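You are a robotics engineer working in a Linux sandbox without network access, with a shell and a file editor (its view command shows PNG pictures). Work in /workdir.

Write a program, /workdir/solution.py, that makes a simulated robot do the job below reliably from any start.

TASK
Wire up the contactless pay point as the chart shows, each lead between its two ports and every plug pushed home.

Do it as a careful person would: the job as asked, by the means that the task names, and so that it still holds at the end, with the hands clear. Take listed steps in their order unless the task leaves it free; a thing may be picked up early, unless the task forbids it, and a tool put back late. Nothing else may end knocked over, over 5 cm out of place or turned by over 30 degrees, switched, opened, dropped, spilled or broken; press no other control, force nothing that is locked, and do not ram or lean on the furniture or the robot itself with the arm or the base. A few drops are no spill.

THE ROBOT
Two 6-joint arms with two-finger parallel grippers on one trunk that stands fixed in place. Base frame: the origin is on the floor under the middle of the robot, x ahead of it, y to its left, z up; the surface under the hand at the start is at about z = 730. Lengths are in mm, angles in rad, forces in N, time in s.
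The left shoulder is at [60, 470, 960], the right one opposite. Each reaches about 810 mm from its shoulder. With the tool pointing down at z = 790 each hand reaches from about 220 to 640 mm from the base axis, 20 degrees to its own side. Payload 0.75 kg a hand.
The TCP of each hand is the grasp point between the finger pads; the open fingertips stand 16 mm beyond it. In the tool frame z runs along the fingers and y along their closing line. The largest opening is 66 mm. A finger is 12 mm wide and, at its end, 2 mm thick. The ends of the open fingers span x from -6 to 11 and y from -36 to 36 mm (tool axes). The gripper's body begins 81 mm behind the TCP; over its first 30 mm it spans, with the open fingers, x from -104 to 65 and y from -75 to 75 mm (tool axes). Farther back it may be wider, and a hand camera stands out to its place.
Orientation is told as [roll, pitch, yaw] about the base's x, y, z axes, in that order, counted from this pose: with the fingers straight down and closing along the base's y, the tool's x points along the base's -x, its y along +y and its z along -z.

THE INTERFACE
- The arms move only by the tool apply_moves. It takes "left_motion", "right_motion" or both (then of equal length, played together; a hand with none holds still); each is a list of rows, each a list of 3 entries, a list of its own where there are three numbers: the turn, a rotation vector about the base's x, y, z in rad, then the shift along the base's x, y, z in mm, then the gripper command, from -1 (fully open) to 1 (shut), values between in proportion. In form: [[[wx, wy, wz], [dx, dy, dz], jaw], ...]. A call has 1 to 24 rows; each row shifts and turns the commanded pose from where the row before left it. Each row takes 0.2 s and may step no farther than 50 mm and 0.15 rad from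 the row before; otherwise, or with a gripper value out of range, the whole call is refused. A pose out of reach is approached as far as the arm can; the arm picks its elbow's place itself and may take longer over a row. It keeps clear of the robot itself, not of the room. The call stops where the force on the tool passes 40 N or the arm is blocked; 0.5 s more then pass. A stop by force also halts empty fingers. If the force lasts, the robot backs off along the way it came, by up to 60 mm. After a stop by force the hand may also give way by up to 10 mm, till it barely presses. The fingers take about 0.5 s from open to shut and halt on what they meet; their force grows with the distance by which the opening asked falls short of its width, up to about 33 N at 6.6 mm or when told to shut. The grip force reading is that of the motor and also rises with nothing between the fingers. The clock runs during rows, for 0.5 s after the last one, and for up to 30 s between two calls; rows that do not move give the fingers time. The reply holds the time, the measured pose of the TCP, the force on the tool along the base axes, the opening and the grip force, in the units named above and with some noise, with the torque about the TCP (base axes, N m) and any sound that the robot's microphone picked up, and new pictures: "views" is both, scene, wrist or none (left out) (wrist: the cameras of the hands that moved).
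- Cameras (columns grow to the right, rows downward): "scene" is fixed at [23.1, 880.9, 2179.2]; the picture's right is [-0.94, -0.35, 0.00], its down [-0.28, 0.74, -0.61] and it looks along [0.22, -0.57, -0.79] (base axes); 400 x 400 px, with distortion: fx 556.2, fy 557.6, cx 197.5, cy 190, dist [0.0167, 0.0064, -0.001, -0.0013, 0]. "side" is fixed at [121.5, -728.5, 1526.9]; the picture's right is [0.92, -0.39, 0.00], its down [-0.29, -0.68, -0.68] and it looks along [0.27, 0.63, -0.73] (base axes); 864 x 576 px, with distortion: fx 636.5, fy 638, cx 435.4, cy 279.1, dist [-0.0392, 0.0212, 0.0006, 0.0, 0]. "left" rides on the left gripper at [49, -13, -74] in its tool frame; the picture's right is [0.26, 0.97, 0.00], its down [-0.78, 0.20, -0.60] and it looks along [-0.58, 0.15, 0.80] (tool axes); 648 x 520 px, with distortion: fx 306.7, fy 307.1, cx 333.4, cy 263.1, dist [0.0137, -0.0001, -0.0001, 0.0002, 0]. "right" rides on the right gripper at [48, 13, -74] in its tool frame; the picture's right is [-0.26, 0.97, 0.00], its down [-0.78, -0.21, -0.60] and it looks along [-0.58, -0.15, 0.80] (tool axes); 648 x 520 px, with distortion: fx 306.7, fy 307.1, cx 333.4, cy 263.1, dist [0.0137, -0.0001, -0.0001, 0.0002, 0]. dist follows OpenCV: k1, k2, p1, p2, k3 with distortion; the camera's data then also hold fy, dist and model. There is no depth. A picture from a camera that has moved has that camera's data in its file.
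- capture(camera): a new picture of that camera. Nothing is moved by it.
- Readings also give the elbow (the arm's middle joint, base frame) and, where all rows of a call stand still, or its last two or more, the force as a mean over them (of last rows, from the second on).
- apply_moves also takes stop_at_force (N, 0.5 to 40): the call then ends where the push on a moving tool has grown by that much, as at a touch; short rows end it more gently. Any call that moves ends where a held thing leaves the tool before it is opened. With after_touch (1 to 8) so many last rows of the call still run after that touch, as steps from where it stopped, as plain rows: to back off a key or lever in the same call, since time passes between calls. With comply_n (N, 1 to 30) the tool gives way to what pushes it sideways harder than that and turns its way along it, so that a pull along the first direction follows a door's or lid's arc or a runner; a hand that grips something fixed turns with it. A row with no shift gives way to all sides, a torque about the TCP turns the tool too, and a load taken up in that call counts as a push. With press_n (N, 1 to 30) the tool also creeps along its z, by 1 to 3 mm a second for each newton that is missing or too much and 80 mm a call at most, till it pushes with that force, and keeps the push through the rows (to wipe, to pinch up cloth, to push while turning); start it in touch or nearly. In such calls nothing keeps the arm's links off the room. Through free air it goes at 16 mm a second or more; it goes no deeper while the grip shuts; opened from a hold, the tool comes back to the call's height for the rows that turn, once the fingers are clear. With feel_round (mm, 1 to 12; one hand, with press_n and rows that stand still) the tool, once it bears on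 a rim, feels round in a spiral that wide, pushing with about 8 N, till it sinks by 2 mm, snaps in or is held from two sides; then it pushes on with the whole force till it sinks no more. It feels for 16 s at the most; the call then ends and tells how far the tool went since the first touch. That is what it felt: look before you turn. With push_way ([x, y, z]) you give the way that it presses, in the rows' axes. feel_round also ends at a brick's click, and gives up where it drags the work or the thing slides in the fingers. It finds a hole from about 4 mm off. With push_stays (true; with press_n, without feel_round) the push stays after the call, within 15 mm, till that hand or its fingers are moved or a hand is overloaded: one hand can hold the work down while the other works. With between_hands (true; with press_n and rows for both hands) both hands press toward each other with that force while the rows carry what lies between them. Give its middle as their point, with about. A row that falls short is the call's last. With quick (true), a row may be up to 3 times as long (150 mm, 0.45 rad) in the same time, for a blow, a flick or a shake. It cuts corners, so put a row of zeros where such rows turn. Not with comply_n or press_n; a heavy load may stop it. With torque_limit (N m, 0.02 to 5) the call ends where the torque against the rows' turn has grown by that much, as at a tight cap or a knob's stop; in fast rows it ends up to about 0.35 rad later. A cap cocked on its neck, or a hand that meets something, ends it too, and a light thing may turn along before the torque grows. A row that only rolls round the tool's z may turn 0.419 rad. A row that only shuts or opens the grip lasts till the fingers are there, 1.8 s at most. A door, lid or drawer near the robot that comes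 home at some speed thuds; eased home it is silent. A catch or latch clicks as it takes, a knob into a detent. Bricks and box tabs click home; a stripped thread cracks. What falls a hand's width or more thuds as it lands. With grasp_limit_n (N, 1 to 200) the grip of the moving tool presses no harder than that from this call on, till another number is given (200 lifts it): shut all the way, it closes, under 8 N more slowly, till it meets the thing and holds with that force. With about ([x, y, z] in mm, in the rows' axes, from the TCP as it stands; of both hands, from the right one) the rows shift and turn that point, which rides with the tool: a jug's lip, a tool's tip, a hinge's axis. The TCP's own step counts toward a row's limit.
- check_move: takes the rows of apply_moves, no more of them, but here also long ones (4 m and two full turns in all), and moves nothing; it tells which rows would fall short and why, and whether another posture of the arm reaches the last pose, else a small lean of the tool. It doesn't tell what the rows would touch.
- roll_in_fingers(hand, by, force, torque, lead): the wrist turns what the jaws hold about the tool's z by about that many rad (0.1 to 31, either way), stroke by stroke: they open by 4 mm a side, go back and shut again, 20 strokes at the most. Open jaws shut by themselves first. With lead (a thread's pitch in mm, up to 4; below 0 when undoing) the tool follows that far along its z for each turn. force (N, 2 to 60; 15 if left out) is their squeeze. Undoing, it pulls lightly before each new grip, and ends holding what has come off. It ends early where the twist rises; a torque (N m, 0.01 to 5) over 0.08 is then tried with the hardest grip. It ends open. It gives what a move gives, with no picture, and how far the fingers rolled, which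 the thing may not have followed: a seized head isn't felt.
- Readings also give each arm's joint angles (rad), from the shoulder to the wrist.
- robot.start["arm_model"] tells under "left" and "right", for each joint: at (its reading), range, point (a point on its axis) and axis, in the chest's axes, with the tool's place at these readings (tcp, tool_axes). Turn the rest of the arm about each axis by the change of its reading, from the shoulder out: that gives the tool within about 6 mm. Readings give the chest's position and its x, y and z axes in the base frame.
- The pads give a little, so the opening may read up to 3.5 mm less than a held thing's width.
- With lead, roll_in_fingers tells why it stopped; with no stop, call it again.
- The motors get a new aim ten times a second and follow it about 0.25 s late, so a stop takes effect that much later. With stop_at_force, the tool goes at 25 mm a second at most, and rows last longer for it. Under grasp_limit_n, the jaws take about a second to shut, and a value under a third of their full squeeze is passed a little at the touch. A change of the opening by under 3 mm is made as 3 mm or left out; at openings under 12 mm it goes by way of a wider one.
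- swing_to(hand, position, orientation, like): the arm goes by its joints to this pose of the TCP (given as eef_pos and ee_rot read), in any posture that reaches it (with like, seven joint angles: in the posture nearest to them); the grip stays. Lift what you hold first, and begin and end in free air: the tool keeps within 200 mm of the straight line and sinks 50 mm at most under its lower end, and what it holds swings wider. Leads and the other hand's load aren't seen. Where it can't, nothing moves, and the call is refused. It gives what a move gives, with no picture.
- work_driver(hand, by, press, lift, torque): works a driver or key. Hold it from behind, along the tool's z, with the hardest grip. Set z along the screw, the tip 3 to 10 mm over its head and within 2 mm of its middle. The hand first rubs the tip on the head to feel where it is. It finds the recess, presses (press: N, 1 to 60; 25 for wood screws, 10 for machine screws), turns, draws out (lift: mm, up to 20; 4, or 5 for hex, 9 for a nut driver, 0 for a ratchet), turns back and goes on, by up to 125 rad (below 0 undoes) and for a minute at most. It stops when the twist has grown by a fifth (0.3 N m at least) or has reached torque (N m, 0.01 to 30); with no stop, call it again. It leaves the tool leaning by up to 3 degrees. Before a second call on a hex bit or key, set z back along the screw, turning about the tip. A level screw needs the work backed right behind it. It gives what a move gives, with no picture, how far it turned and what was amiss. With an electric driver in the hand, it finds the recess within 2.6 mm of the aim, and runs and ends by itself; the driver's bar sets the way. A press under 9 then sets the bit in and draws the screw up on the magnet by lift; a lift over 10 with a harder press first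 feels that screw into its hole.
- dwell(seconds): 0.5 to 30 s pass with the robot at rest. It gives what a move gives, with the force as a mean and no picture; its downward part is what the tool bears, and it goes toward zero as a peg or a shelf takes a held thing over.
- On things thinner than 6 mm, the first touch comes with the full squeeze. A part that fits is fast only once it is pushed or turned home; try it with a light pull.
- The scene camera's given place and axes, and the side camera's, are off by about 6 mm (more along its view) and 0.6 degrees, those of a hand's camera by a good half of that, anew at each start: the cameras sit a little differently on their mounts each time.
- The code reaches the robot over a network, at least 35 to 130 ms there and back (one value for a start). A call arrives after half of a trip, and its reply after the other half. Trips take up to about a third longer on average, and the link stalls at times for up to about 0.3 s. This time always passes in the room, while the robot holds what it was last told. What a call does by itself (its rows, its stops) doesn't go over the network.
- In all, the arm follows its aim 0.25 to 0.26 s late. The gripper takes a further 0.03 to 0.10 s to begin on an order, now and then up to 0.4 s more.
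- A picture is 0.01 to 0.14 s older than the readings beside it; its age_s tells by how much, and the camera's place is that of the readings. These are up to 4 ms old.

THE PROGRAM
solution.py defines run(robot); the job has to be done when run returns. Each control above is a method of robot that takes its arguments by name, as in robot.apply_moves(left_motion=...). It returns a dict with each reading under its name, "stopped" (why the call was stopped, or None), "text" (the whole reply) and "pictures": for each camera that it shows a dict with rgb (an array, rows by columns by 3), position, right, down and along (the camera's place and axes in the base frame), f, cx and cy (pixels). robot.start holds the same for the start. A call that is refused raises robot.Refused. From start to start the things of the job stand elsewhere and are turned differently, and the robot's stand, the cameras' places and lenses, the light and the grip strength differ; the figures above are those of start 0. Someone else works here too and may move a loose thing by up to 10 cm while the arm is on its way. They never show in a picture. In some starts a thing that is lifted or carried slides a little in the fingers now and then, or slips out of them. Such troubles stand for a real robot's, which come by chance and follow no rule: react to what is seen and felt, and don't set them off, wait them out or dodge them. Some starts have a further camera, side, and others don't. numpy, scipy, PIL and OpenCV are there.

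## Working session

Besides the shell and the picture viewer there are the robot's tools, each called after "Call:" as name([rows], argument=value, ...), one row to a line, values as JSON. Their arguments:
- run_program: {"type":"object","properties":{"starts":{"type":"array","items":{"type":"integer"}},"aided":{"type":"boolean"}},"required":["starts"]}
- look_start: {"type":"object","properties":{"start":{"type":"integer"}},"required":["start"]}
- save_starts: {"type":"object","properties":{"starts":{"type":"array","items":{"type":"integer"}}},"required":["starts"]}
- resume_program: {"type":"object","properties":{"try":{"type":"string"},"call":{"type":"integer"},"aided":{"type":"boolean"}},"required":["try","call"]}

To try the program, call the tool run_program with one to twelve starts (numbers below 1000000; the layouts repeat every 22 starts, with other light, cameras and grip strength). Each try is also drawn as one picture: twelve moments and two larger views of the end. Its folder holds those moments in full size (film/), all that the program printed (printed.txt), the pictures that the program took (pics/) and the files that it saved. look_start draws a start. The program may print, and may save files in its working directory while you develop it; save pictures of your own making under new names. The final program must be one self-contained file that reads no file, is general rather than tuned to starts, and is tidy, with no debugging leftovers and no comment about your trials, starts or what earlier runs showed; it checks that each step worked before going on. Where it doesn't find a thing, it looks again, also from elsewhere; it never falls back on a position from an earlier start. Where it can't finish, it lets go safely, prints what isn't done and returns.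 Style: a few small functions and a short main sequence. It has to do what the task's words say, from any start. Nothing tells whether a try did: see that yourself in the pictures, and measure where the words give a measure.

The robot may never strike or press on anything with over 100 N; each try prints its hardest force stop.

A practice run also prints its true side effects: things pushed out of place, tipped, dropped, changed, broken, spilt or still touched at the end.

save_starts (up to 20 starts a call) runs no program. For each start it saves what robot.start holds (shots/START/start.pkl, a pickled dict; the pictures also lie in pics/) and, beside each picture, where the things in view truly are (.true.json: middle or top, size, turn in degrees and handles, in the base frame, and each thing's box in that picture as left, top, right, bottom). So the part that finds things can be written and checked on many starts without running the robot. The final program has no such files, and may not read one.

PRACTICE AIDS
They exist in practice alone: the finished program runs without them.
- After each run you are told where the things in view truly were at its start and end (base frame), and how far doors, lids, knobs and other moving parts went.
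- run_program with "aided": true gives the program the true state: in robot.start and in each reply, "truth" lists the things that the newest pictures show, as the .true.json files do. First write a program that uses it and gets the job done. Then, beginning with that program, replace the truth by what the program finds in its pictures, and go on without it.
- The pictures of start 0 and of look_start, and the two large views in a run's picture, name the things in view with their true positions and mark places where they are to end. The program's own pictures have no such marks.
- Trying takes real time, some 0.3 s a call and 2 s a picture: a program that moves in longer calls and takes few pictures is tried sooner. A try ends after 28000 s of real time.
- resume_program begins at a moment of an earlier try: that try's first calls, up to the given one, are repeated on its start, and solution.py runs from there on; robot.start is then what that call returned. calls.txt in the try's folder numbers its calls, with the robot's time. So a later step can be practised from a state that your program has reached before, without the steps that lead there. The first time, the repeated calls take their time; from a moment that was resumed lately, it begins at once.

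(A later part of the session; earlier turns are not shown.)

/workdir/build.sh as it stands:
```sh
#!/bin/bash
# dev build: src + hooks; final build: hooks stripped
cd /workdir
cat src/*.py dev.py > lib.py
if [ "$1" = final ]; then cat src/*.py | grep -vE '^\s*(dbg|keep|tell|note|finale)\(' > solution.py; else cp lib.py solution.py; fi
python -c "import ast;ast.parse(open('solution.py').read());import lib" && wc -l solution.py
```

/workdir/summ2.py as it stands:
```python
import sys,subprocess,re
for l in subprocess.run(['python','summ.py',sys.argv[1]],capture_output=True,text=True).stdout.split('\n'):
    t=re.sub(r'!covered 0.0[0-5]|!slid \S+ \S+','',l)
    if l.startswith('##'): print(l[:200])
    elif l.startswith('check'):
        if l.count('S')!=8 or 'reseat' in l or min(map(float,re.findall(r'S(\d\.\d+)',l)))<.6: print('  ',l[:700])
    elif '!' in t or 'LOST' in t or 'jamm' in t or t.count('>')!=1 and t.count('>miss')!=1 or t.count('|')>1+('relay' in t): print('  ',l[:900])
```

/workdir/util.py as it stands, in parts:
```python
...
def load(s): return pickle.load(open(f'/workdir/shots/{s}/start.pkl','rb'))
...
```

Call:
run_program(starts=[300,302,304,306,308,311,312,314,315,320])

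```text
start 300: the program ran to its end; ended at 884 s after 651 calls; force stops 5, the hardest at 40 N; side effects: none; picture: runs/030_start300/film.png
truly, at the start (base frame, mm): green lead middle [309.0, 115.0, 733.0]; green plug middle [378.0, 224.0, 734.0], turned -59.0 degrees; green plug middle [439.0, 126.0, 735.0], turned -60.0 degrees; grey lead middle [295.0, 53.0, 734.0]; grey plug middle [425.0, 55.0, 736.0], turned -114.0 degrees; grey plug middle [376.0, -50.0, 736.0], turned -117.0 degrees; yellow lead middle [340.0, -86.0, 733.0]; yellow plug middle [468.0, -55.0, 736.0], turned -104.0 degrees; yellow plug middle [443.0, -169.0, 736.0], turned -103.0 degrees; red lead middle [304.0, -335.0, 733.0]; red plug middle [433.0, -318.0, 736.0], turned -109.0 degrees; red plug middle [395.0, -428.0, 736.0], turned -109.0 degrees; column middle [405.0, -585.0, 743.0], turned -90.0 degrees; bell foot middle [490.0, -625.0, 738.0], turned -90.0 degrees; sea disc middle [400.0, -665.0, 736.0], turned -90.0 degrees
truly, at the end (base frame, mm): green lead middle [434.0, 84.0, 750.0]; green plug middle [523.0, 230.0, 766.0], turned -89.0 degrees; green plug middle [524.0, -31.0, 766.0], turned -89.0 degrees; grey lead middle [440.0, -30.0, 748.0]; grey plug middle [524.0, 90.0, 767.0], turned -90.0 degrees; grey plug middle [524.0, -81.0, 767.0], turned -89.0 degrees; yellow lead middle [414.0, -198.0, 745.0]; yellow plug middle [526.0, -130.0, 766.0], turned -90.0 degrees; yellow plug middle [526.0, -290.0, 766.0], turned -90.0 degrees; red lead middle [420.0, -297.0, 747.0]; red plug middle [525.0, -180.0, 766.0], turned -90.0 degrees; red plug middle [525.0, -415.0, 766.0], turned -90.0 degrees; column middle [405.0, -585.0, 743.0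], turned -90.0 degrees; bell foot middle [490.0, -625.0, 738.0], turned -90.0 degrees; sea disc middle [400.0, -665.0, 736.0], turned -90.0 degrees

start 302: the program ran to its end; ended at 665 s after 469 calls; force stops 1, the hardest at 40 N; side effects: none; picture: runs/030_start302/film.png
truly, at the start (base frame, mm): green lead middle [264.0, 363.0, 732.0]; green plug middle [382.0, 417.0, 734.0], turned -92.0 degrees; green plug middle [379.0, 301.0, 735.0], turned -92.0 degrees; grey lead middle [330.0, -3.0, 732.0]; grey plug middle [417.0, 88.0, 735.0], turned -71.0 degrees; grey plug middle [463.0, -17.0, 735.0], turned -74.0 degrees; yellow lead middle [350.0, -21.0, 734.0]; yellow plug middle [472.0, 28.0, 736.0], turned -92.0 degrees; yellow plug middle [465.0, -86.0, 736.0], turned -95.0 degrees; red lead middle [317.0, -150.0, 734.0]; red plug middle [442.0, -147.0, 736.0], turned -116.0 degrees; red plug middle [403.0, -256.0, 736.0], turned -120.0 degrees; column middle [405.0, -435.0, 743.0], turned -90.0 degrees
truly, at the end (base frame, mm): green lead middle [424.0, 249.0, 747.0]; green plug middle [523.0, 379.0, 766.0], turned -89.0 degrees; green plug middle [524.0, 120.0, 766.0], turned -90.0 degrees; grey lead middle [421.0, 127.0, 746.0]; grey plug middle [524.0, 240.0, 766.0], turned -89.0 degrees; grey plug middle [524.0, 69.0, 766.0], turned -87.0 degrees; yellow lead middle [415.0, -42.0, 746.0]; yellow plug middle [526.0, 20.0, 766.0], turned -91.0 degrees; yellow plug middle [526.0, -140.0, 766.0], turned -90.0 degrees; red lead middle [420.0, -148.0, 747.0]; red plug middle [525.0, -30.0, 766.0], turned -90.0 degrees; red plug middle [525.0, -265.0, 765.0], turned -90.0 degrees; column middle [405.0, -435.0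, 743.0], turned -90.0 degrees; sea disc middle [400.0, -515.0, 736.0], turned -90.0 degrees; bell foot middle [490.0, -475.0, 738.0], turned -90.0 degrees; boat hull middle [310.0, -572.0, 743.0], turned -90.0 degrees

start 304: the program ran to its end; ended at 544 s after 402 calls; force stops 1, the hardest at 40 N; side effects: none; picture: runs/030_start304/film.png
truly, at the start (base frame, mm): green lead middle [289.0, 376.0, 732.0]; green plug middle [419.0, 381.0, 734.0], turned -114.0 degrees; green plug middle [372.0, 275.0, 735.0], turned -114.0 degrees; grey lead middle [282.0, 163.0, 732.0]; grey plug middle [412.0, 171.0, 735.0], turned -113.0 degrees; grey plug middle [367.0, 64.0, 735.0], turned -113.0 degrees; yellow lead middle [282.0, -92.0, 733.0]; yellow plug middle [381.0, -4.0, 736.0], turned -75.0 degrees; yellow plug middle [412.0, -116.0, 736.0], turned -75.0 degrees; red lead middle [287.0, -274.0, 733.0]; red plug middle [379.0, -181.0, 736.0], turned -71.0 degrees; red plug middle [417.0, -291.0, 736.0], turned -71.0 degrees; column middle [355.0, -485.0, 743.0], turned -90.0 degrees; wiring chart middle [766.0, 15.0, 903.0], turned -90.0 degrees; bell foot middle [440.0, -525.0, 738.0], turned -90.0 degrees
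truly, at the end (base frame, mm): green lead middle [373.0, 200.0, 750.0]; green plug middle [473.0, 330.0, 766.0], turned -90.0 degrees; green plug middle [474.0, 70.0, 766.0], turned -90.0 degrees; grey lead middle [362.0, 107.0, 746.0]; grey plug middle [474.0, 190.0, 766.0], turned -90.0 degrees; grey plug middle [474.0, 20.0, 766.0], turned -90.0 degrees; yellow lead middle [361.0, -109.0, 746.0]; yellow plug middle [476.0, -30.0, 766.0], turned -90.0 degrees; yellow plug middle [476.0, -190.0, 766.0], turned -90.0 degrees; red lead middle [370.0, -198.0, 746.0]; red plug middle [475.0, -80.0, 766.0], turned -90.0 degrees; red plug middle [475.0, -315.0, 766.0], turned -90.0 degrees; column middle [355.0, -485.0, 743.0], turned -90.0 degrees; bell foot middle [440.0, -525.0, 738.0], turned -90.0 degrees; sea disc middle [350.0, -565.0, 736.0], turned -90.0 degrees; boat hull middle [260.0, -622.0, 743.0], turned -90.0 degrees

start 306: the program ran to its end; ended at 691 s after 517 calls; force stops 2, the hardest at 40 N; side effects: none; picture: runs/030_start306/film.png
truly, at the start (base frame, mm): green lead middle [326.0, 210.0, 732.0]; green plug middle [428.0, 290.0, 734.0], turned -79.0 degrees; green plug middle [452.0, 176.0, 735.0], turned -79.0 degrees; grey lead middle [312.0, 73.0, 732.0]; grey plug middle [443.0, 73.0, 735.0], turned -116.0 degrees; grey plug middle [391.0, -31.0, 735.0], turned -116.0 degrees; yellow lead middle [312.0, -102.0, 733.0]; yellow plug middle [444.0, -104.0, 736.0], turned -117.0 degrees; yellow plug middle [392.0, -207.0, 736.0], turned -117.0 degrees; red lead middle [307.0, -366.0, 733.0]; red plug middle [426.0, -312.0, 736.0], turned -92.0 degrees; red plug middle [421.0, -428.0, 736.0], turned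 -92.0 degrees
truly, at the end (base frame, mm): green lead middle [423.0, 101.0, 749.0]; green plug middle [523.0, 230.0, 766.0], turned -90.0 degrees; green plug middle [524.0, -30.0, 766.0], turned -90.0 degrees; grey lead middle [412.0, 6.0, 746.0]; grey plug middle [524.0, 90.0, 766.0], turned -90.0 degrees; grey plug middle [524.0, -80.0, 766.0], turned -90.0 degrees; yellow lead middle [412.0, -210.0, 746.0]; yellow plug middle [526.0, -130.0, 766.0], turned -90.0 degrees; yellow plug middle [526.0, -290.0, 766.0], turned -90.0 degrees; red lead middle [419.0, -298.0, 748.0]; red plug middle [525.0, -180.0, 766.0], turned -90.0 degrees; red plug middle [525.0, -415.0, 766.0], turned -90.0 degrees; column middle [405.0, -585.0, 743.0], turned -90.0 degrees; bell foot middle [490.0, -625.0, 738.0], turned -90.0 degrees; sea disc middle [400.0, -665.0, 736.0], turned -90.0 degrees

start 308: the program ran to its end; ended at 563 s after 413 calls; force stops 1, the hardest at 40 N; side effects: none; picture: runs/030_start308/film.png
truly, at the start (base frame, mm): green lead middle [362.0, 215.0, 732.0]; green plug middle [491.0, 208.0, 734.0], turned -120.0 degrees; green plug middle [435.0, 106.0, 735.0], turned -120.0 degrees; grey lead middle [316.0, 12.0, 732.0]; grey plug middle [445.0, 28.0, 735.0], turned -109.0 degrees; grey plug middle [408.0, -81.0, 735.0], turned -109.0 degrees; yellow lead middle [324.0, -211.0, 733.0]; yellow plug middle [428.0, -131.0, 736.0], turned -79.0 degrees; yellow plug middle [451.0, -245.0, 736.0], turned -79.0 degrees; red lead middle [317.0, -386.0, 733.0]; red plug middle [444.0, -354.0, 736.0], turned -102.0 degrees; red plug middle [419.0, -468.0, 736.0], turned -102.0 degrees; column middle [405.0, -585.0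, 743.0], turned -90.0 degrees
truly, at the end (base frame, mm): green lead middle [423.0, 102.0, 750.0]; green plug middle [523.0, 230.0, 766.0], turned -90.0 degrees; green plug middle [524.0, -30.0, 766.0], turned -91.0 degrees; grey lead middle [413.0, 10.0, 746.0]; grey plug middle [524.0, 90.0, 765.0], turned -90.0 degrees; grey plug middle [524.0, -80.0, 766.0], turned -89.0 degrees; yellow lead middle [411.0, -212.0, 746.0]; yellow plug middle [526.0, -130.0, 766.0], turned -89.0 degrees; yellow plug middle [526.0, -290.0, 766.0], turned -90.0 degrees; red lead middle [419.0, -299.0, 748.0]; red plug middle [525.0, -180.0, 766.0], turned -89.0 degrees; red plug middle [525.0, -415.0, 766.0], turned -90.0 degrees; column middle [405.0, -585.0, 743.0], turned -90.0 degrees; bell foot middle [490.0, -625.0, 738.0], turned -90.0 degrees; sea disc middle [400.0, -665.0, 736.0], turned -90.0 degrees

start 311: the program ran to its end; ended at 637 s after 466 calls; force stops 2, the hardest at 60 N; side effects: none; picture: runs/030_start311/film.png
truly, at the start (base frame, mm): green lead middle [365.0, 186.0, 732.0]; green plug middle [462.0, 271.0, 734.0], turned -75.0 degrees; green plug middle [492.0, 159.0, 735.0], turned -75.0 degrees; grey lead middle [325.0, 25.0, 732.0]; grey plug middle [455.0, 44.0, 735.0], turned -108.0 degrees; grey plug middle [418.0, -66.0, 735.0], turned -108.0 degrees; yellow lead middle [318.0, -204.0, 733.0]; yellow plug middle [442.0, -158.0, 736.0], turned -96.0 degrees; yellow plug middle [430.0, -273.0, 736.0], turned -96.0 degrees; red lead middle [289.0, -384.0, 733.0]; red plug middle [405.0, -325.0, 736.0], turned -89.0 degrees; red plug middle [406.0, -441.0, 736.0], turned -89.0 degrees; column middle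 [405.0, -585.0, 743.0], turned -90.0 degrees
truly, at the end (base frame, mm): green lead middle [423.0, 100.0, 749.0]; green plug middle [523.0, 229.0, 766.0], turned -88.0 degrees; green plug middle [524.0, -30.0, 765.0], turned -90.0 degrees; grey lead middle [413.0, 10.0, 746.0]; grey plug middle [524.0, 90.0, 766.0], turned -90.0 degrees; grey plug middle [524.0, -80.0, 766.0], turned -90.0 degrees; yellow lead middle [412.0, -211.0, 746.0]; yellow plug middle [526.0, -130.0, 766.0], turned -90.0 degrees; yellow plug middle [526.0, -290.0, 766.0], turned -90.0 degrees; red lead middle [419.0, -298.0, 748.0]; red plug middle [525.0, -180.0, 766.0], turned -90.0 degrees; red plug middle [525.0, -415.0, 766.0], turned -90.0 degrees; column middle [405.0, -585.0, 743.0], turned -90.0 degrees; bell foot middle [490.0, -625.0, 738.0], turned -90.0 degrees; sea disc middle [400.0, -665.0, 736.0], turned -90.0 degrees

start 312: the program ran to its end; ended at 610 s after 444 calls; force stops 3, the hardest at 40 N; side effects: none; picture: runs/030_start312/film.png
truly, at the start (base frame, mm): green lead middle [266.0, 55.0, 732.0]; green plug middle [352.0, 153.0, 734.0], turned -68.0 degrees; green plug middle [395.0, 45.0, 735.0], turned -68.0 degrees; grey lead middle [306.0, 8.0, 734.0]; grey plug middle [405.0, 93.0, 735.0], turned -76.0 degrees; grey plug middle [433.0, -19.0, 735.0], turned -75.0 degrees; yellow lead middle [299.0, -138.0, 733.0]; yellow plug middle [429.0, -120.0, 736.0], turned -108.0 degrees; yellow plug middle [394.0, -230.0, 736.0], turned -108.0 degrees; red lead middle [276.0, -265.0, 734.0]; red plug middle [370.0, -178.0, 736.0], turned -76.0 degrees; red plug middle [411.0, -301.0, 736.0], turned -83.0 degrees; column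 middle [405.0, -585.0, 743.0], turned -90.0 degrees; bell foot middle [490.0, -625.0, 738.0], turned -90.0 degrees
truly, at the end (base frame, mm): green lead middle [424.0, 100.0, 746.0]; green plug middle [523.0, 229.0, 765.0], turned -88.0 degrees; green plug middle [524.0, -30.0, 766.0], turned -90.0 degrees; grey lead middle [412.0, 4.0, 747.0]; grey plug middle [524.0, 90.0, 766.0], turned -90.0 degrees; grey plug middle [524.0, -80.0, 766.0], turned -90.0 degrees; yellow lead middle [412.0, -212.0, 746.0]; yellow plug middle [526.0, -130.0, 766.0], turned -90.0 degrees; yellow plug middle [526.0, -290.0, 766.0], turned -90.0 degrees; red lead middle [419.0, -298.0, 749.0]; red plug middle [525.0, -180.0, 766.0], turned -90.0 degrees; red plug middle [525.0, -415.0, 766.0], turned -90.0 degrees; column middle [405.0, -585.0, 743.0], turned -90.0 degrees; bell foot middle [490.0, -625.0, 738.0], turned -90.0 degrees; sea disc middle [400.0, -665.0, 736.0], turned -90.0 degrees

start 314: the program ran to its end; ended at 533 s after 403 calls; force stops 2, the hardest at 40 N; side effects: none; picture: runs/030_start314/film.png
truly, at the start (base frame, mm): green lead middle [317.0, 379.0, 732.0]; green plug middle [446.0, 384.0, 734.0], turned -114.0 degrees; green plug middle [399.0, 278.0, 735.0], turned -114.0 degrees; grey lead middle [323.0, 178.0, 732.0]; grey plug middle [446.0, 220.0, 735.0], turned -98.0 degrees; grey plug middle [431.0, 105.0, 735.0], turned -98.0 degrees; yellow lead middle [282.0, 86.0, 734.0]; yellow plug middle [396.0, 153.0, 736.0], turned -86.0 degrees; yellow plug middle [404.0, 37.0, 736.0], turned -85.0 degrees; red lead middle [350.0, -252.0, 733.0]; red plug middle [465.0, -190.0, 736.0], turned -88.0 degrees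; red plug middle [469.0, -306.0, 736.0], turned -88.0 degrees; column middle [405.0, -435.0, 743.0], turned -90.0 degrees
truly, at the end (base frame, mm): green lead middle [424.0, 252.0, 750.0]; green plug middle [523.0, 380.0, 766.0], turned -90.0 degrees; green plug middle [524.0, 120.0, 766.0], turned -91.0 degrees; grey lead middle [412.0, 156.0, 746.0]; grey plug middle [524.0, 240.0, 765.0], turned -89.0 degrees; grey plug middle [524.0, 70.0, 766.0], turned -90.0 degrees; yellow lead middle [412.0, -60.0, 746.0]; yellow plug middle [526.0, 20.0, 766.0], turned -91.0 degrees; yellow plug middle [526.0, -140.0, 766.0], turned -90.0 degrees; red lead middle [419.0, -148.0, 748.0]; red plug middle [525.0, -30.0, 766.0], turned -90.0 degrees; red plug middle [525.0, -265.0, 766.0], turned -90.0 degrees; column middle [405.0, -435.0, 743.0], turned -90.0 degrees; sea disc middle [400.0, -515.0, 736.0], turned -90.0 degrees; bell foot middle [490.0, -475.0, 738.0], turned -90.0 degrees; boat hull middle [310.0, -572.0, 743.0], turned -90.0 degrees

start 315: the program ran to its end; ended at 623 s after 449 calls; force stops 3, the hardest at 44 N; side effects: none; picture: runs/030_start315/film.png
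truly, at the start (base frame, mm): green lead middle [299.0, 365.0, 732.0]; green plug middle [416.0, 420.0, 734.0], turned -92.0 degrees; green plug middle [414.0, 304.0, 735.0], turned -92.0 degrees; grey lead middle [295.0, -19.0, 732.0]; grey plug middle [375.0, 87.0, 735.0], turned -62.0 degrees; grey plug middle [424.0, -18.0, 735.0], turned -67.0 degrees; yellow lead middle [294.0, -33.0, 734.0]; yellow plug middle [403.0, 40.0, 736.0], turned -81.0 degrees; yellow plug middle [421.0, -75.0, 736.0], turned -83.0 degrees; red lead middle [304.0, -317.0, 733.0]; red plug middle [371.0, -205.0, 736.0], turned -57.0 degrees; red plug middle [434.0, -303.0, 736.0], turned -57.0 degrees; wiring chart middle [742.0, 40.0, 903.0], turned -92.0 degrees; column middle [355.0, -435.0, 743.0], turned -90.0 degrees
truly, at the end (base frame, mm): green lead middle [374.0, 250.0, 750.0]; green plug middle [473.0, 380.0, 766.0], turned -90.0 degrees; green plug middle [474.0, 120.0, 767.0], turned -90.0 degrees; grey lead middle [363.0, 148.0, 746.0]; grey plug middle [474.0, 240.0, 766.0], turned -90.0 degrees; grey plug middle [474.0, 70.0, 766.0], turned -90.0 degrees; yellow lead middle [362.0, -62.0, 746.0]; yellow plug middle [476.0, 20.0, 766.0], turned -90.0 degrees; yellow plug middle [476.0, -140.0, 766.0], turned -90.0 degrees; red lead middle [369.0, -148.0, 748.0]; red plug middle [475.0, -30.0, 766.0], turned -90.0 degrees; red plug middle [475.0, -265.0, 766.0], turned -90.0 degrees; column middle [355.0, -435.0, 743.0], turned -90.0 degrees; bell foot middle [440.0, -475.0, 738.0], turned -90.0 degrees; sea disc middle [350.0, -515.0, 736.0], turned -90.0 degrees; boat hull middle [260.0, -572.0, 743.0], turned -90.0 degrees

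start 320: the program ran to its end; ended at 594 s after 436 calls; force stops 1, the hardest at 40 N; side effects: none; picture: runs/030_start320/film.png
truly, at the start (base frame, mm): green lead middle [363.0, 155.0, 732.0]; green plug middle [492.0, 139.0, 734.0], turned -124.0 degrees; green plug middle [429.0, 42.0, 735.0], turned -124.0 degrees; grey lead middle [348.0, -144.0, 734.0]; grey plug middle [444.0, -57.0, 735.0], turned -75.0 degrees; grey plug middle [476.0, -169.0, 735.0], turned -79.0 degrees; yellow lead middle [354.0, -158.0, 733.0]; yellow plug middle [474.0, -103.0, 736.0], turned -92.0 degrees; yellow plug middle [471.0, -219.0, 736.0], turned -92.0 degrees; red lead middle [349.0, -435.0, 733.0]; red plug middle [459.0, -366.0, 736.0], turned -84.0 degrees; red plug middle [471.0, -482.0, 736.0], turned -84.0 degrees
truly, at the end (base frame, mm): green lead middle [425.0, 101.0, 746.0]; green plug middle [523.0, 230.0, 766.0], turned -90.0 degrees; green plug middle [524.0, -30.0, 766.0], turned -89.0 degrees; grey lead middle [412.0, 6.0, 746.0]; grey plug middle [524.0, 90.0, 766.0], turned -90.0 degrees; grey plug middle [524.0, -79.0, 765.0], turned -91.0 degrees; yellow lead middle [411.0, -214.0, 746.0]; yellow plug middle [526.0, -131.0, 766.0], turned -88.0 degrees; yellow plug middle [526.0, -290.0, 766.0], turned -89.0 degrees; red lead middle [419.0, -299.0, 748.0]; red plug middle [525.0, -180.0, 766.0], turned -89.0 degrees; red plug middle [525.0, -415.0, 766.0], turned -89.0 degrees; column middle [405.0, -585.0, 743.0], turned -90.0 degrees; bell foot middle [490.0, -625.0, 738.0], turned -90.0 degrees; sea disc middle [400.0, -665.0, 736.0], turned -90.0 degrees
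```

```bash
cd /workdir; cat runs/030_*/printed.txt; cmp solution.py bak/final_027.py && echo final in place
```

```text
final in place
```

```bash
cd /workdir; python - <<'EOF'
import glob,json,numpy as np
d='runs/030_start311'
T={int(l.split()[0]):float(l.split()[1]) for l in open(d+'/calls.txt')}
out=[]
for f in sorted(glob.glob(d+'/pics/*.json')):
    n=int(f.split('/')[-1][:3])
    if n<40: continue
    j=json.load(open(f)); p=j.get('position')
    out.append(f"{n}{f.split('_')[-1][0]}@{T.get(n-1,0):.0f}:{p[0]:.0f},{p[1]:.0f},{p[2]:.0f}")
print(' '.join(out))
EOF
./build.sh
```

```text
40l@51:339,239,931 42l@77:292,216,993 44l@80:287,125,989 47l@84:290,35,984 51l@88:360,232,867 57l@95:398,238,815 63l@102:388,237,862 66l@105:407,214,837 69l@109:427,214,836 89l@136:399,212,878 93r@140:314,-425,880 100r@148:353,-428,830 106r@155:354,-429,869 109r@159:420,-401,846 112r@164:439,-402,845 133r@191:410,-400,884 137l@196:336,63,852 143l@204:372,50,808 149l@212:373,54,841 153l@216:393,72,830 155l@219:414,74,826 176l@254:388,71,868 178l@258:286,30,994 180l@262:388,119,880 186l@269:426,124,817 192l@278:387,125,854 204r@291:257,-10,836 206r@294:316,78,851 214r@303:338,49,810 219r@309:341,49,845 222r@314:404,-20,826 225r@318:425,-21,824 239r@336:421,-20,826 259r@360:386,-20,855 261r@363:316,-21,862 267r@371:353,-28,803 273r@378:352,-26,845 276r@382:399,-73,823 278r@385:421,-72,822 299r@409:398,-68,869 301r@412:335,-251,884 307r@420:373,-254,826 316r@430:369,-253,864 319r@433:410,-276,840 321r@435:433,-279,838 341r@462:404,-279,880 343r@464:336,-139,864 348r@471:373,-148,817 354r@479:371,-147,853 357r@482:403,-123,829 359r@484:424,-119,830 379r@511:401,-120,875 381r@514:313,-309,888 386r@522:349,-313,828 392r@531:348,-312,868 396r@535:419,-170,841 398r@538:439,-169,840 418r@567:404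,-168,882 421l@571:396,214,875 424r@575:408,-406,880 427l@578:387,75,862 437l@591:442,74,839 461r@628:386,-20,836 466r@635:426,-19,817 483r@0:400,-70,871 485r@0:404,-276,886 487r@0:399,-119,879 489r@0:409,-171,880 492l@0:398,216,874 495r@0:406,-401,882 498l@0:385,76,860 502r@0:387,-22,842 504r@0:402,-70,860 506r@0:405,-281,886 508r@0:401,-119,876 510r@0:409,-171,881
1297 solution.py
```

Call:
run_program(starts=[311])

```text
start 311: the program ran to its end; ended at 540 s after 410 calls; force stops 0; side effects: none; picture: runs/031_start311/film.png
truly, at the start (base frame, mm): green lead middle [365.0, 186.0, 732.0]; green plug middle [462.0, 271.0, 734.0], turned -75.0 degrees; green plug middle [492.0, 159.0, 735.0], turned -75.0 degrees; grey lead middle [325.0, 25.0, 732.0]; grey plug middle [455.0, 44.0, 735.0], turned -108.0 degrees; grey plug middle [418.0, -66.0, 735.0], turned -108.0 degrees; yellow lead middle [318.0, -204.0, 733.0]; yellow plug middle [442.0, -158.0, 736.0], turned -96.0 degrees; yellow plug middle [430.0, -273.0, 736.0], turned -96.0 degrees; red lead middle [289.0, -384.0, 733.0]; red plug middle [405.0, -325.0, 736.0], turned -89.0 degrees; red plug middle [406.0, -441.0, 736.0], turned -89.0 degrees; column middle [405.0, -585.0, 743.0], turned -90.0 degrees
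truly, at the end (base frame, mm): green lead middle [423.0, 99.0, 749.0]; green plug middle [523.0, 229.0, 766.0], turned -88.0 degrees; green plug middle [524.0, -30.0, 766.0], turned -90.0 degrees; grey lead middle [412.0, 12.0, 745.0]; grey plug middle [524.0, 90.0, 765.0], turned -90.0 degrees; grey plug middle [524.0, -80.0, 765.0], turned -90.0 degrees; yellow lead middle [412.0, -211.0, 746.0]; yellow plug middle [526.0, -130.0, 766.0], turned -90.0 degrees; yellow plug middle [526.0, -290.0, 766.0], turned -90.0 degrees; red lead middle [419.0, -298.0, 747.0]; red plug middle [524.0, -180.0, 765.0], turned -90.0 degrees; red plug middle [525.0, -415.0, 766.0], turned -90.0 degrees; column middle [405.0, -585.0, 743.0], turned -90.0 degrees; bell foot middle [490.0, -625.0, 738.0], turned -90.0 degrees; sea disc middle [400.0, -665.0, 736.0], turned -90.0 degrees
```

```bash
cd /workdir; cp bak/final_027.py solution.py; python summ2.py 031; grep -n -i "stop" runs/031_start311/dev.txt | cut -c1-220; diff <(cut -d' ' -f1,4 runs/030_start311/calls.txt) <(cut -d' ' -f1,4 runs/031_start311/calls.txt) | head -3
```

```text
## 031_start311 535.7 -98.0 728.2] END 539.90 62.13 250 
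   
54,55c54,55
< 54 apply_moves
< 55 capture
```

```bash
cd /workdir; cmp solution.py bak/final_027.py && echo final in place; python - <<'EOF'
import glob,json
d='runs/030_start311'
C=[l.split() for l in open(d+'/calls.txt')]
caps=[(int(c[0]),float(c[1])) for c in C if c[3]=='capture']
fs=[f for f in sorted(glob.glob(d+'/pics/*.json')) if not f.split('/')[-1].startswith('000')]
print(len(caps),len(fs))
out=[]
for (n,t),f in zip(caps,fs):
    if n<38: continue
    p=json.load(open(f))['position']
    out.append(f"c{n}{f.split('_')[-1][0]}[{f.split('/')[-1][:3]}]:{p[0]:.0f},{p[1]:.0f},{p[2]:.0f}")
print(' '.join(out))
EOF
```

```text
final in place
90 90
c39l[047]:290,35,984 c42l[051]:360,232,867 c47l[057]:398,238,815 c52l[063]:388,237,862 c55l[066]:407,214,837 c57l[069]:427,214,836 c74l[089]:399,212,878 c77r[093]:314,-425,880 c83r[100]:353,-428,830 c88r[106]:354,-429,869 c91r[109]:420,-401,846 c93r[112]:439,-402,845 c112r[133]:410,-400,884 c115l[137]:336,63,852 c120l[143]:372,50,808 c126l[149]:373,54,841 c129l[153]:393,72,830 c131l[155]:414,74,826 c150l[176]:388,71,868 c152l[178]:286,30,994 c154l[180]:388,119,880 c159l[186]:426,124,817 c165l[192]:387,125,854 c175r[204]:257,-10,836 c177r[206]:316,78,851 c184r[214]:338,49,810 c189r[219]:341,49,845 c192r[222]:404,-20,826 c194r[225]:425,-21,824 c207r[239]:421,-20,826 c226r[259]:386,-20,855 c228r[261]:316,-21,862 c233r[267]:353,-28,803 c239r[273]:352,-26,845 c242r[276]:399,-73,823 c244r[278]:421,-72,822 c263r[299]:398,-68,869 c265r[301]:335,-251,884 c271r[307]:373,-254,826 c279r[316]:369,-253,864 c282r[319]:410,-276,840 c284r[321]:433,-279,838 c303r[341]:404,-279,880 c305r[343]:336,-139,864 c310r[348]:373,-148,817 c315r[354]:371,-147,853 c318r[357]:403,-123,829 c320r[359]:424,-119,830 c339r[379]:401,-120,875 c341r[381]:313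,-309,888 c346r[386]:349,-313,828 c352r[392]:348,-312,868 c355r[396]:419,-170,841 c357r[398]:439,-169,840 c376r[418]:404,-168,882 c379l[421]:396,214,875 c382r[424]:408,-406,880 c385l[427]:387,75,862 c394l[437]:442,74,839 c417r[461]:386,-20,836 c422r[466]:426,-19,817 c438r[483]:400,-70,871 c440r[485]:404,-276,886 c442r[487]:399,-119,879 c444r[489]:409,-171,880 c447l[492]:398,216,874 c450r[495]:406,-401,882 c453l[498]:385,76,860 c456r[502]:387,-22,842 c458r[504]:402,-70,860 c460r[506]:405,-281,886 c462r[508]:401,-119,876 c464r[510]:409,-171,881
```

View /workdir/runs/030_start311/film.png

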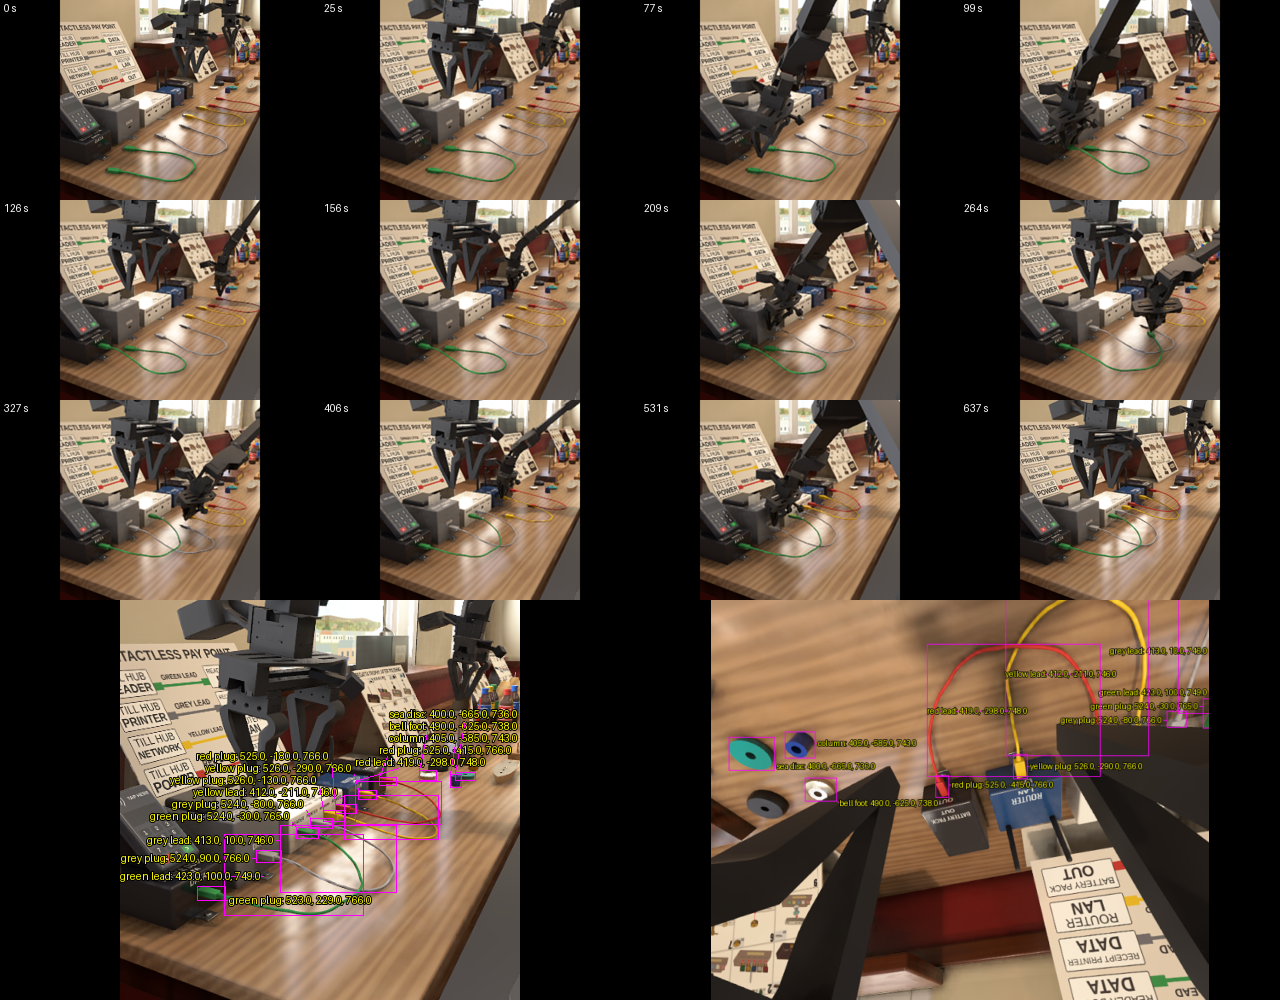

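```bash
cd /workdir; sed -n '383,424p' runs/030_start311/calls.txt | awk '{printf "%s@%s%s ", $1,$2,($4=="capture"?"c":"")}'; echo; cat > solution.py <<'EOF'
def run(robot):
    print(robot.start['stopped'])
    print(robot.start['text'][:900])
EOF
```

```text
383@519.5 384@522.3 385@522.4c 386@524.4 387@526.2 388@527.4 389@528.6 390@529.8 391@531.0 392@532.2 393@533.6 394@533.7c 395@535.4 396@536.6 397@538.0 398@539.2 399@540.4 400@541.6 401@542.8 402@544.2 403@545.4 404@546.6 405@547.8 406@549.0 407@550.2 408@551.4 409@552.8 410@554.0 411@555.6 412@557.0 413@558.8 414@560.2 415@563.4 416@566.6 417@566.6c 418@568.7 419@570.5 420@571.4 421@572.8 422@572.9c 423@574.6 424@575.8 
```

Call:
resume_program(try="030_start311", call=394)

```text
start 311: the program ran to its end; ended at 534 s after 0 calls; force stops 0; side effects: none; picture: runs/032_start311/film.png
truly, at the start (base frame, mm): green lead middle [365.0, 186.0, 732.0]; green plug middle [462.0, 271.0, 734.0], turned -75.0 degrees; green plug middle [492.0, 159.0, 735.0], turned -75.0 degrees; grey lead middle [325.0, 25.0, 732.0]; grey plug middle [455.0, 44.0, 735.0], turned -108.0 degrees; grey plug middle [418.0, -66.0, 735.0], turned -108.0 degrees; yellow lead middle [318.0, -204.0, 733.0]; yellow plug middle [442.0, -158.0, 736.0], turned -96.0 degrees; yellow plug middle [430.0, -273.0, 736.0], turned -96.0 degrees; red lead middle [289.0, -384.0, 733.0]; red plug middle [405.0, -325.0, 736.0], turned -89.0 degrees; red plug middle [406.0, -441.0, 736.0], turned -89.0 degrees; column middle [405.0, -585.0, 743.0], turned -90.0 degrees
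truly, at the end (base frame, mm): green lead middle [423.0, 100.0, 748.0]; green plug middle [523.0, 229.0, 766.0], turned -88.0 degrees; green plug middle [524.0, -30.0, 765.0], turned -91.0 degrees; grey lead middle [413.0, 12.0, 745.0]; grey plug middle [524.0, 90.0, 765.0], turned -90.0 degrees; grey plug middle [524.0, -80.0, 766.0], turned -90.0 degrees; yellow lead middle [412.0, -211.0, 746.0]; yellow plug middle [526.0, -130.0, 766.0], turned -90.0 degrees; yellow plug middle [526.0, -290.0, 766.0], turned -90.0 degrees; red lead middle [419.0, -298.0, 748.0]; red plug middle [525.0, -180.0, 766.0], turned -90.0 degrees; red plug middle [525.0, -415.0, 766.0], turned -90.0 degrees; wiring chart middle [812.0, -96.0, 903.0], turned -91.0 degrees; column middle [405.0, -585.0, 743.0], turned -90.0 degrees; bell foot middle [490.0, -625.0, 738.0], turned -90.0 degrees; sea disc middle [400.0, -665.0, 736.0], turned -90.0 degrees
None
taken
```

```bash
cd /workdir; cp solution.py tmp/probe.py; cp bak/final_027.py solution.py; ls -dt runs/* | head -2; cat $(ls -dt runs/* | head -1)/printed.txt
```

```text
runs/032_start311
runs/031_start311
None
taken
```

```bash
cd /workdir; python - <<'EOF'
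import glob
for d in sorted(glob.glob('runs/030_*'))+sorted(glob.glob('runs/026_start117')):
    C=[l.split() for l in open(d+'/calls.txt')]
    s=[(int(b[0]),round(float(b[1])-float(a[1]),1)) for a,b in zip(C,C[1:]) if b[3]=='apply_moves' and float(b[1])-float(a[1])<1.15]
    print(d,s[:14],len(s))
EOF
cp tmp/probe.py solution.py
```

```text
runs/030_start300 [(45, 1.1), (62, 1.1), (65, 1.1), (67, 1.1), (70, 1.1), (82, 1.1), (87, 1.1), (92, 1.1), (98, 1.1), (101, 1.1), (103, 1.1), (106, 1.1), (108, 1.1), (121, 1.1)] 95
runs/030_start302 [(70, 1.1), (137, 1.1), (139, 1.1), (378, 1.1), (390, 1.1)] 5
runs/030_start304 [(173, 1.1), (215, 0.8), (222, 1.1), (259, 1.1), (347, 1.1)] 5
runs/030_start306 [(51, 1.1), (63, 1.1), (66, 1.1), (70, 1.1), (99, 1.1), (102, 1.1), (105, 1.1), (108, 1.1), (114, 1.1), (117, 1.1), (120, 1.1), (123, 1.1), (131, 1.1), (135, 1.1)] 56
runs/030_start308 [] 0
runs/030_start311 [(247, 1.1), (250, 1.1), (256, 1.1), (292, 1.1), (333, 1.1), (420, 0.9), (433, 1.1)] 7
runs/030_start312 [(69, 1.1), (81, 1.1), (88, 0.8), (100, 1.1), (107, 1.1), (113, 1.1), (142, 1.1), (144, 1.1), (149, 1.1), (184, 1.1), (238, 1.1), (255, 1.1), (275, 1.1), (289, 1.1)] 23
runs/030_start314 [(47, 1.1), (51, 1.1), (61, 1.1), (63, 1.1), (65, 1.1), (67, 1.1), (69, 1.1), (72, 1.1), (86, 1.1), (91, 1.1), (96, 1.1), (98, 1.1), (100, 1.1), (102, 1.1)] 62
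runs/030_start315 [(54, 1.1), (61, 1.1), (67, 1.1), (90, 1.1), (96, 1.1), (101, 1.1), (105, 1.1), (119, 1.1), (136, 1.1), (140, 1.1), (144, 1.1), (157, 1.1), (174, 1.1), (177, 1.1)] 36
runs/030_start320 [(67, 1.1), (71, 1.1), (100, 1.1), (104, 1.1), (108, 1.1), (112, 1.1), (132, 1.1), (151, 1.1), (169, 1.1), (173, 1.1), (190, 1.1), (233, 1.1), (238, 1.1), (248, 1.1)] 33
runs/026_start117 [(45, 1.1), (62, 1.1), (65, 1.1), (68, 1.1), (70, 1.1), (87, 1.1), (99, 1.1), (101, 1.1), (103, 1.1), (106, 1.1), (109, 1.1), (132, 1.1), (149, 1.1), (153, 1.1)] 56
```

Call:
resume_program(try="030_start311", call=420)

```text
start 311: the program ran to its end; ended at 571 s after 0 calls; force stops 1, the hardest at 60 N; side effects: pay green lead b is still touched; picture: runs/033_start311/film.png
truly, at the start (base frame, mm): green lead middle [365.0, 186.0, 732.0]; green plug middle [462.0, 271.0, 734.0], turned -75.0 degrees; green plug middle [492.0, 159.0, 735.0], turned -75.0 degrees; grey lead middle [325.0, 25.0, 732.0]; grey plug middle [455.0, 44.0, 735.0], turned -108.0 degrees; grey plug middle [418.0, -66.0, 735.0], turned -108.0 degrees; yellow lead middle [318.0, -204.0, 733.0]; yellow plug middle [442.0, -158.0, 736.0], turned -96.0 degrees; yellow plug middle [430.0, -273.0, 736.0], turned -96.0 degrees; red lead middle [289.0, -384.0, 733.0]; red plug middle [405.0, -325.0, 736.0], turned -89.0 degrees; red plug middle [406.0, -441.0, 736.0], turned -89.0 degrees; column middle [405.0, -585.0, 743.0], turned -90.0 degrees
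truly, at the end (base frame, mm): green lead middle [422.0, 101.0, 748.0]; green plug middle [523.0, 229.0, 766.0], turned -88.0 degrees; green plug middle [524.0, -29.0, 764.0], turned -92.0 degrees; grey lead middle [413.0, 12.0, 747.0]; grey plug middle [524.0, 90.0, 766.0], turned -90.0 degrees; grey plug middle [524.0, -80.0, 766.0], turned -90.0 degrees; yellow lead middle [412.0, -211.0, 746.0]; yellow plug middle [526.0, -130.0, 766.0], turned -90.0 degrees; yellow plug middle [526.0, -290.0, 766.0], turned -90.0 degrees; red lead middle [419.0, -298.0, 748.0]; red plug middle [525.0, -180.0, 766.0], turned -90.0 degrees; red plug middle [525.0, -415.0, 766.0], turned -90.0 degrees; wiring chart middle [812.0, -96.0, 903.0], turned -91.0 degrees
stopped in row 2 (right hand): the force on the tool passed its limit at 60 N (the readings are from after the stop); the commanded pose is now the measured one
clock: 571.4
left_eef_pos: [344.9, 318.1, 989.0]
left_ee_rot: [-0.091, -0.196, 0.044]
left_ft_force: [1.9, -0.7, 0.1]
left_ft_torque: [0.14, 0.16, -0.02]
left_opening: 65.9
left_grasp_force: 0.0
left_joint angles: [0.504, -0.222, 0.0, 2.068, -0.026, 1.082, 0.548]
left_elbow: [52.9, 474.0, 1266.2]
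right_eef_pos: [505.6, -37.3, 782.4]
right_ee_rot: [0.049, -0.583, -0.124]
right_ft_force: [3.4, 5.0, 0.5]
right_ft_torque: [-0.02, 0.05, -0.05]
right_opening: 0.0
right_grasp_force: 0.0
right_joint angles: [0.916, 0.969, 0.0, 1.056, -0.637, 0.857, 1.388]
right_elbow: [230.9, -246.9, 1081.1]
right joints allow a turn about the tool's z of: [1.571, -4.363]
chest position: [0.2, -0.0, 960.0]
chest axes: [[1.0, 0.0001, 0.0], [-0.0001, 1.0, 0.0], [0.0, 0.0, 1.0]]
stops so far: 1, the hardest at 60 N
stopped in row 2 (right hand): the force on the tool passed its limit at 60 N (the readings are from
```

```bash
cd /workdir; cp bak/final_027.py solution.py; python - <<'EOF'
import cv2,numpy as np
d='runs/030_start311/pics/'
ims=[cv2.imread(d+n)[::-1,::-1] for n in ('461_right.png','466_right.png','437_left.png')]
cv2.imwrite('tmp/m1.png',cv2.resize(np.hstack(ims),None,fx=.7,fy=.7,interpolation=cv2.INTER_AREA))
EOF
```

```text
(no output)
```

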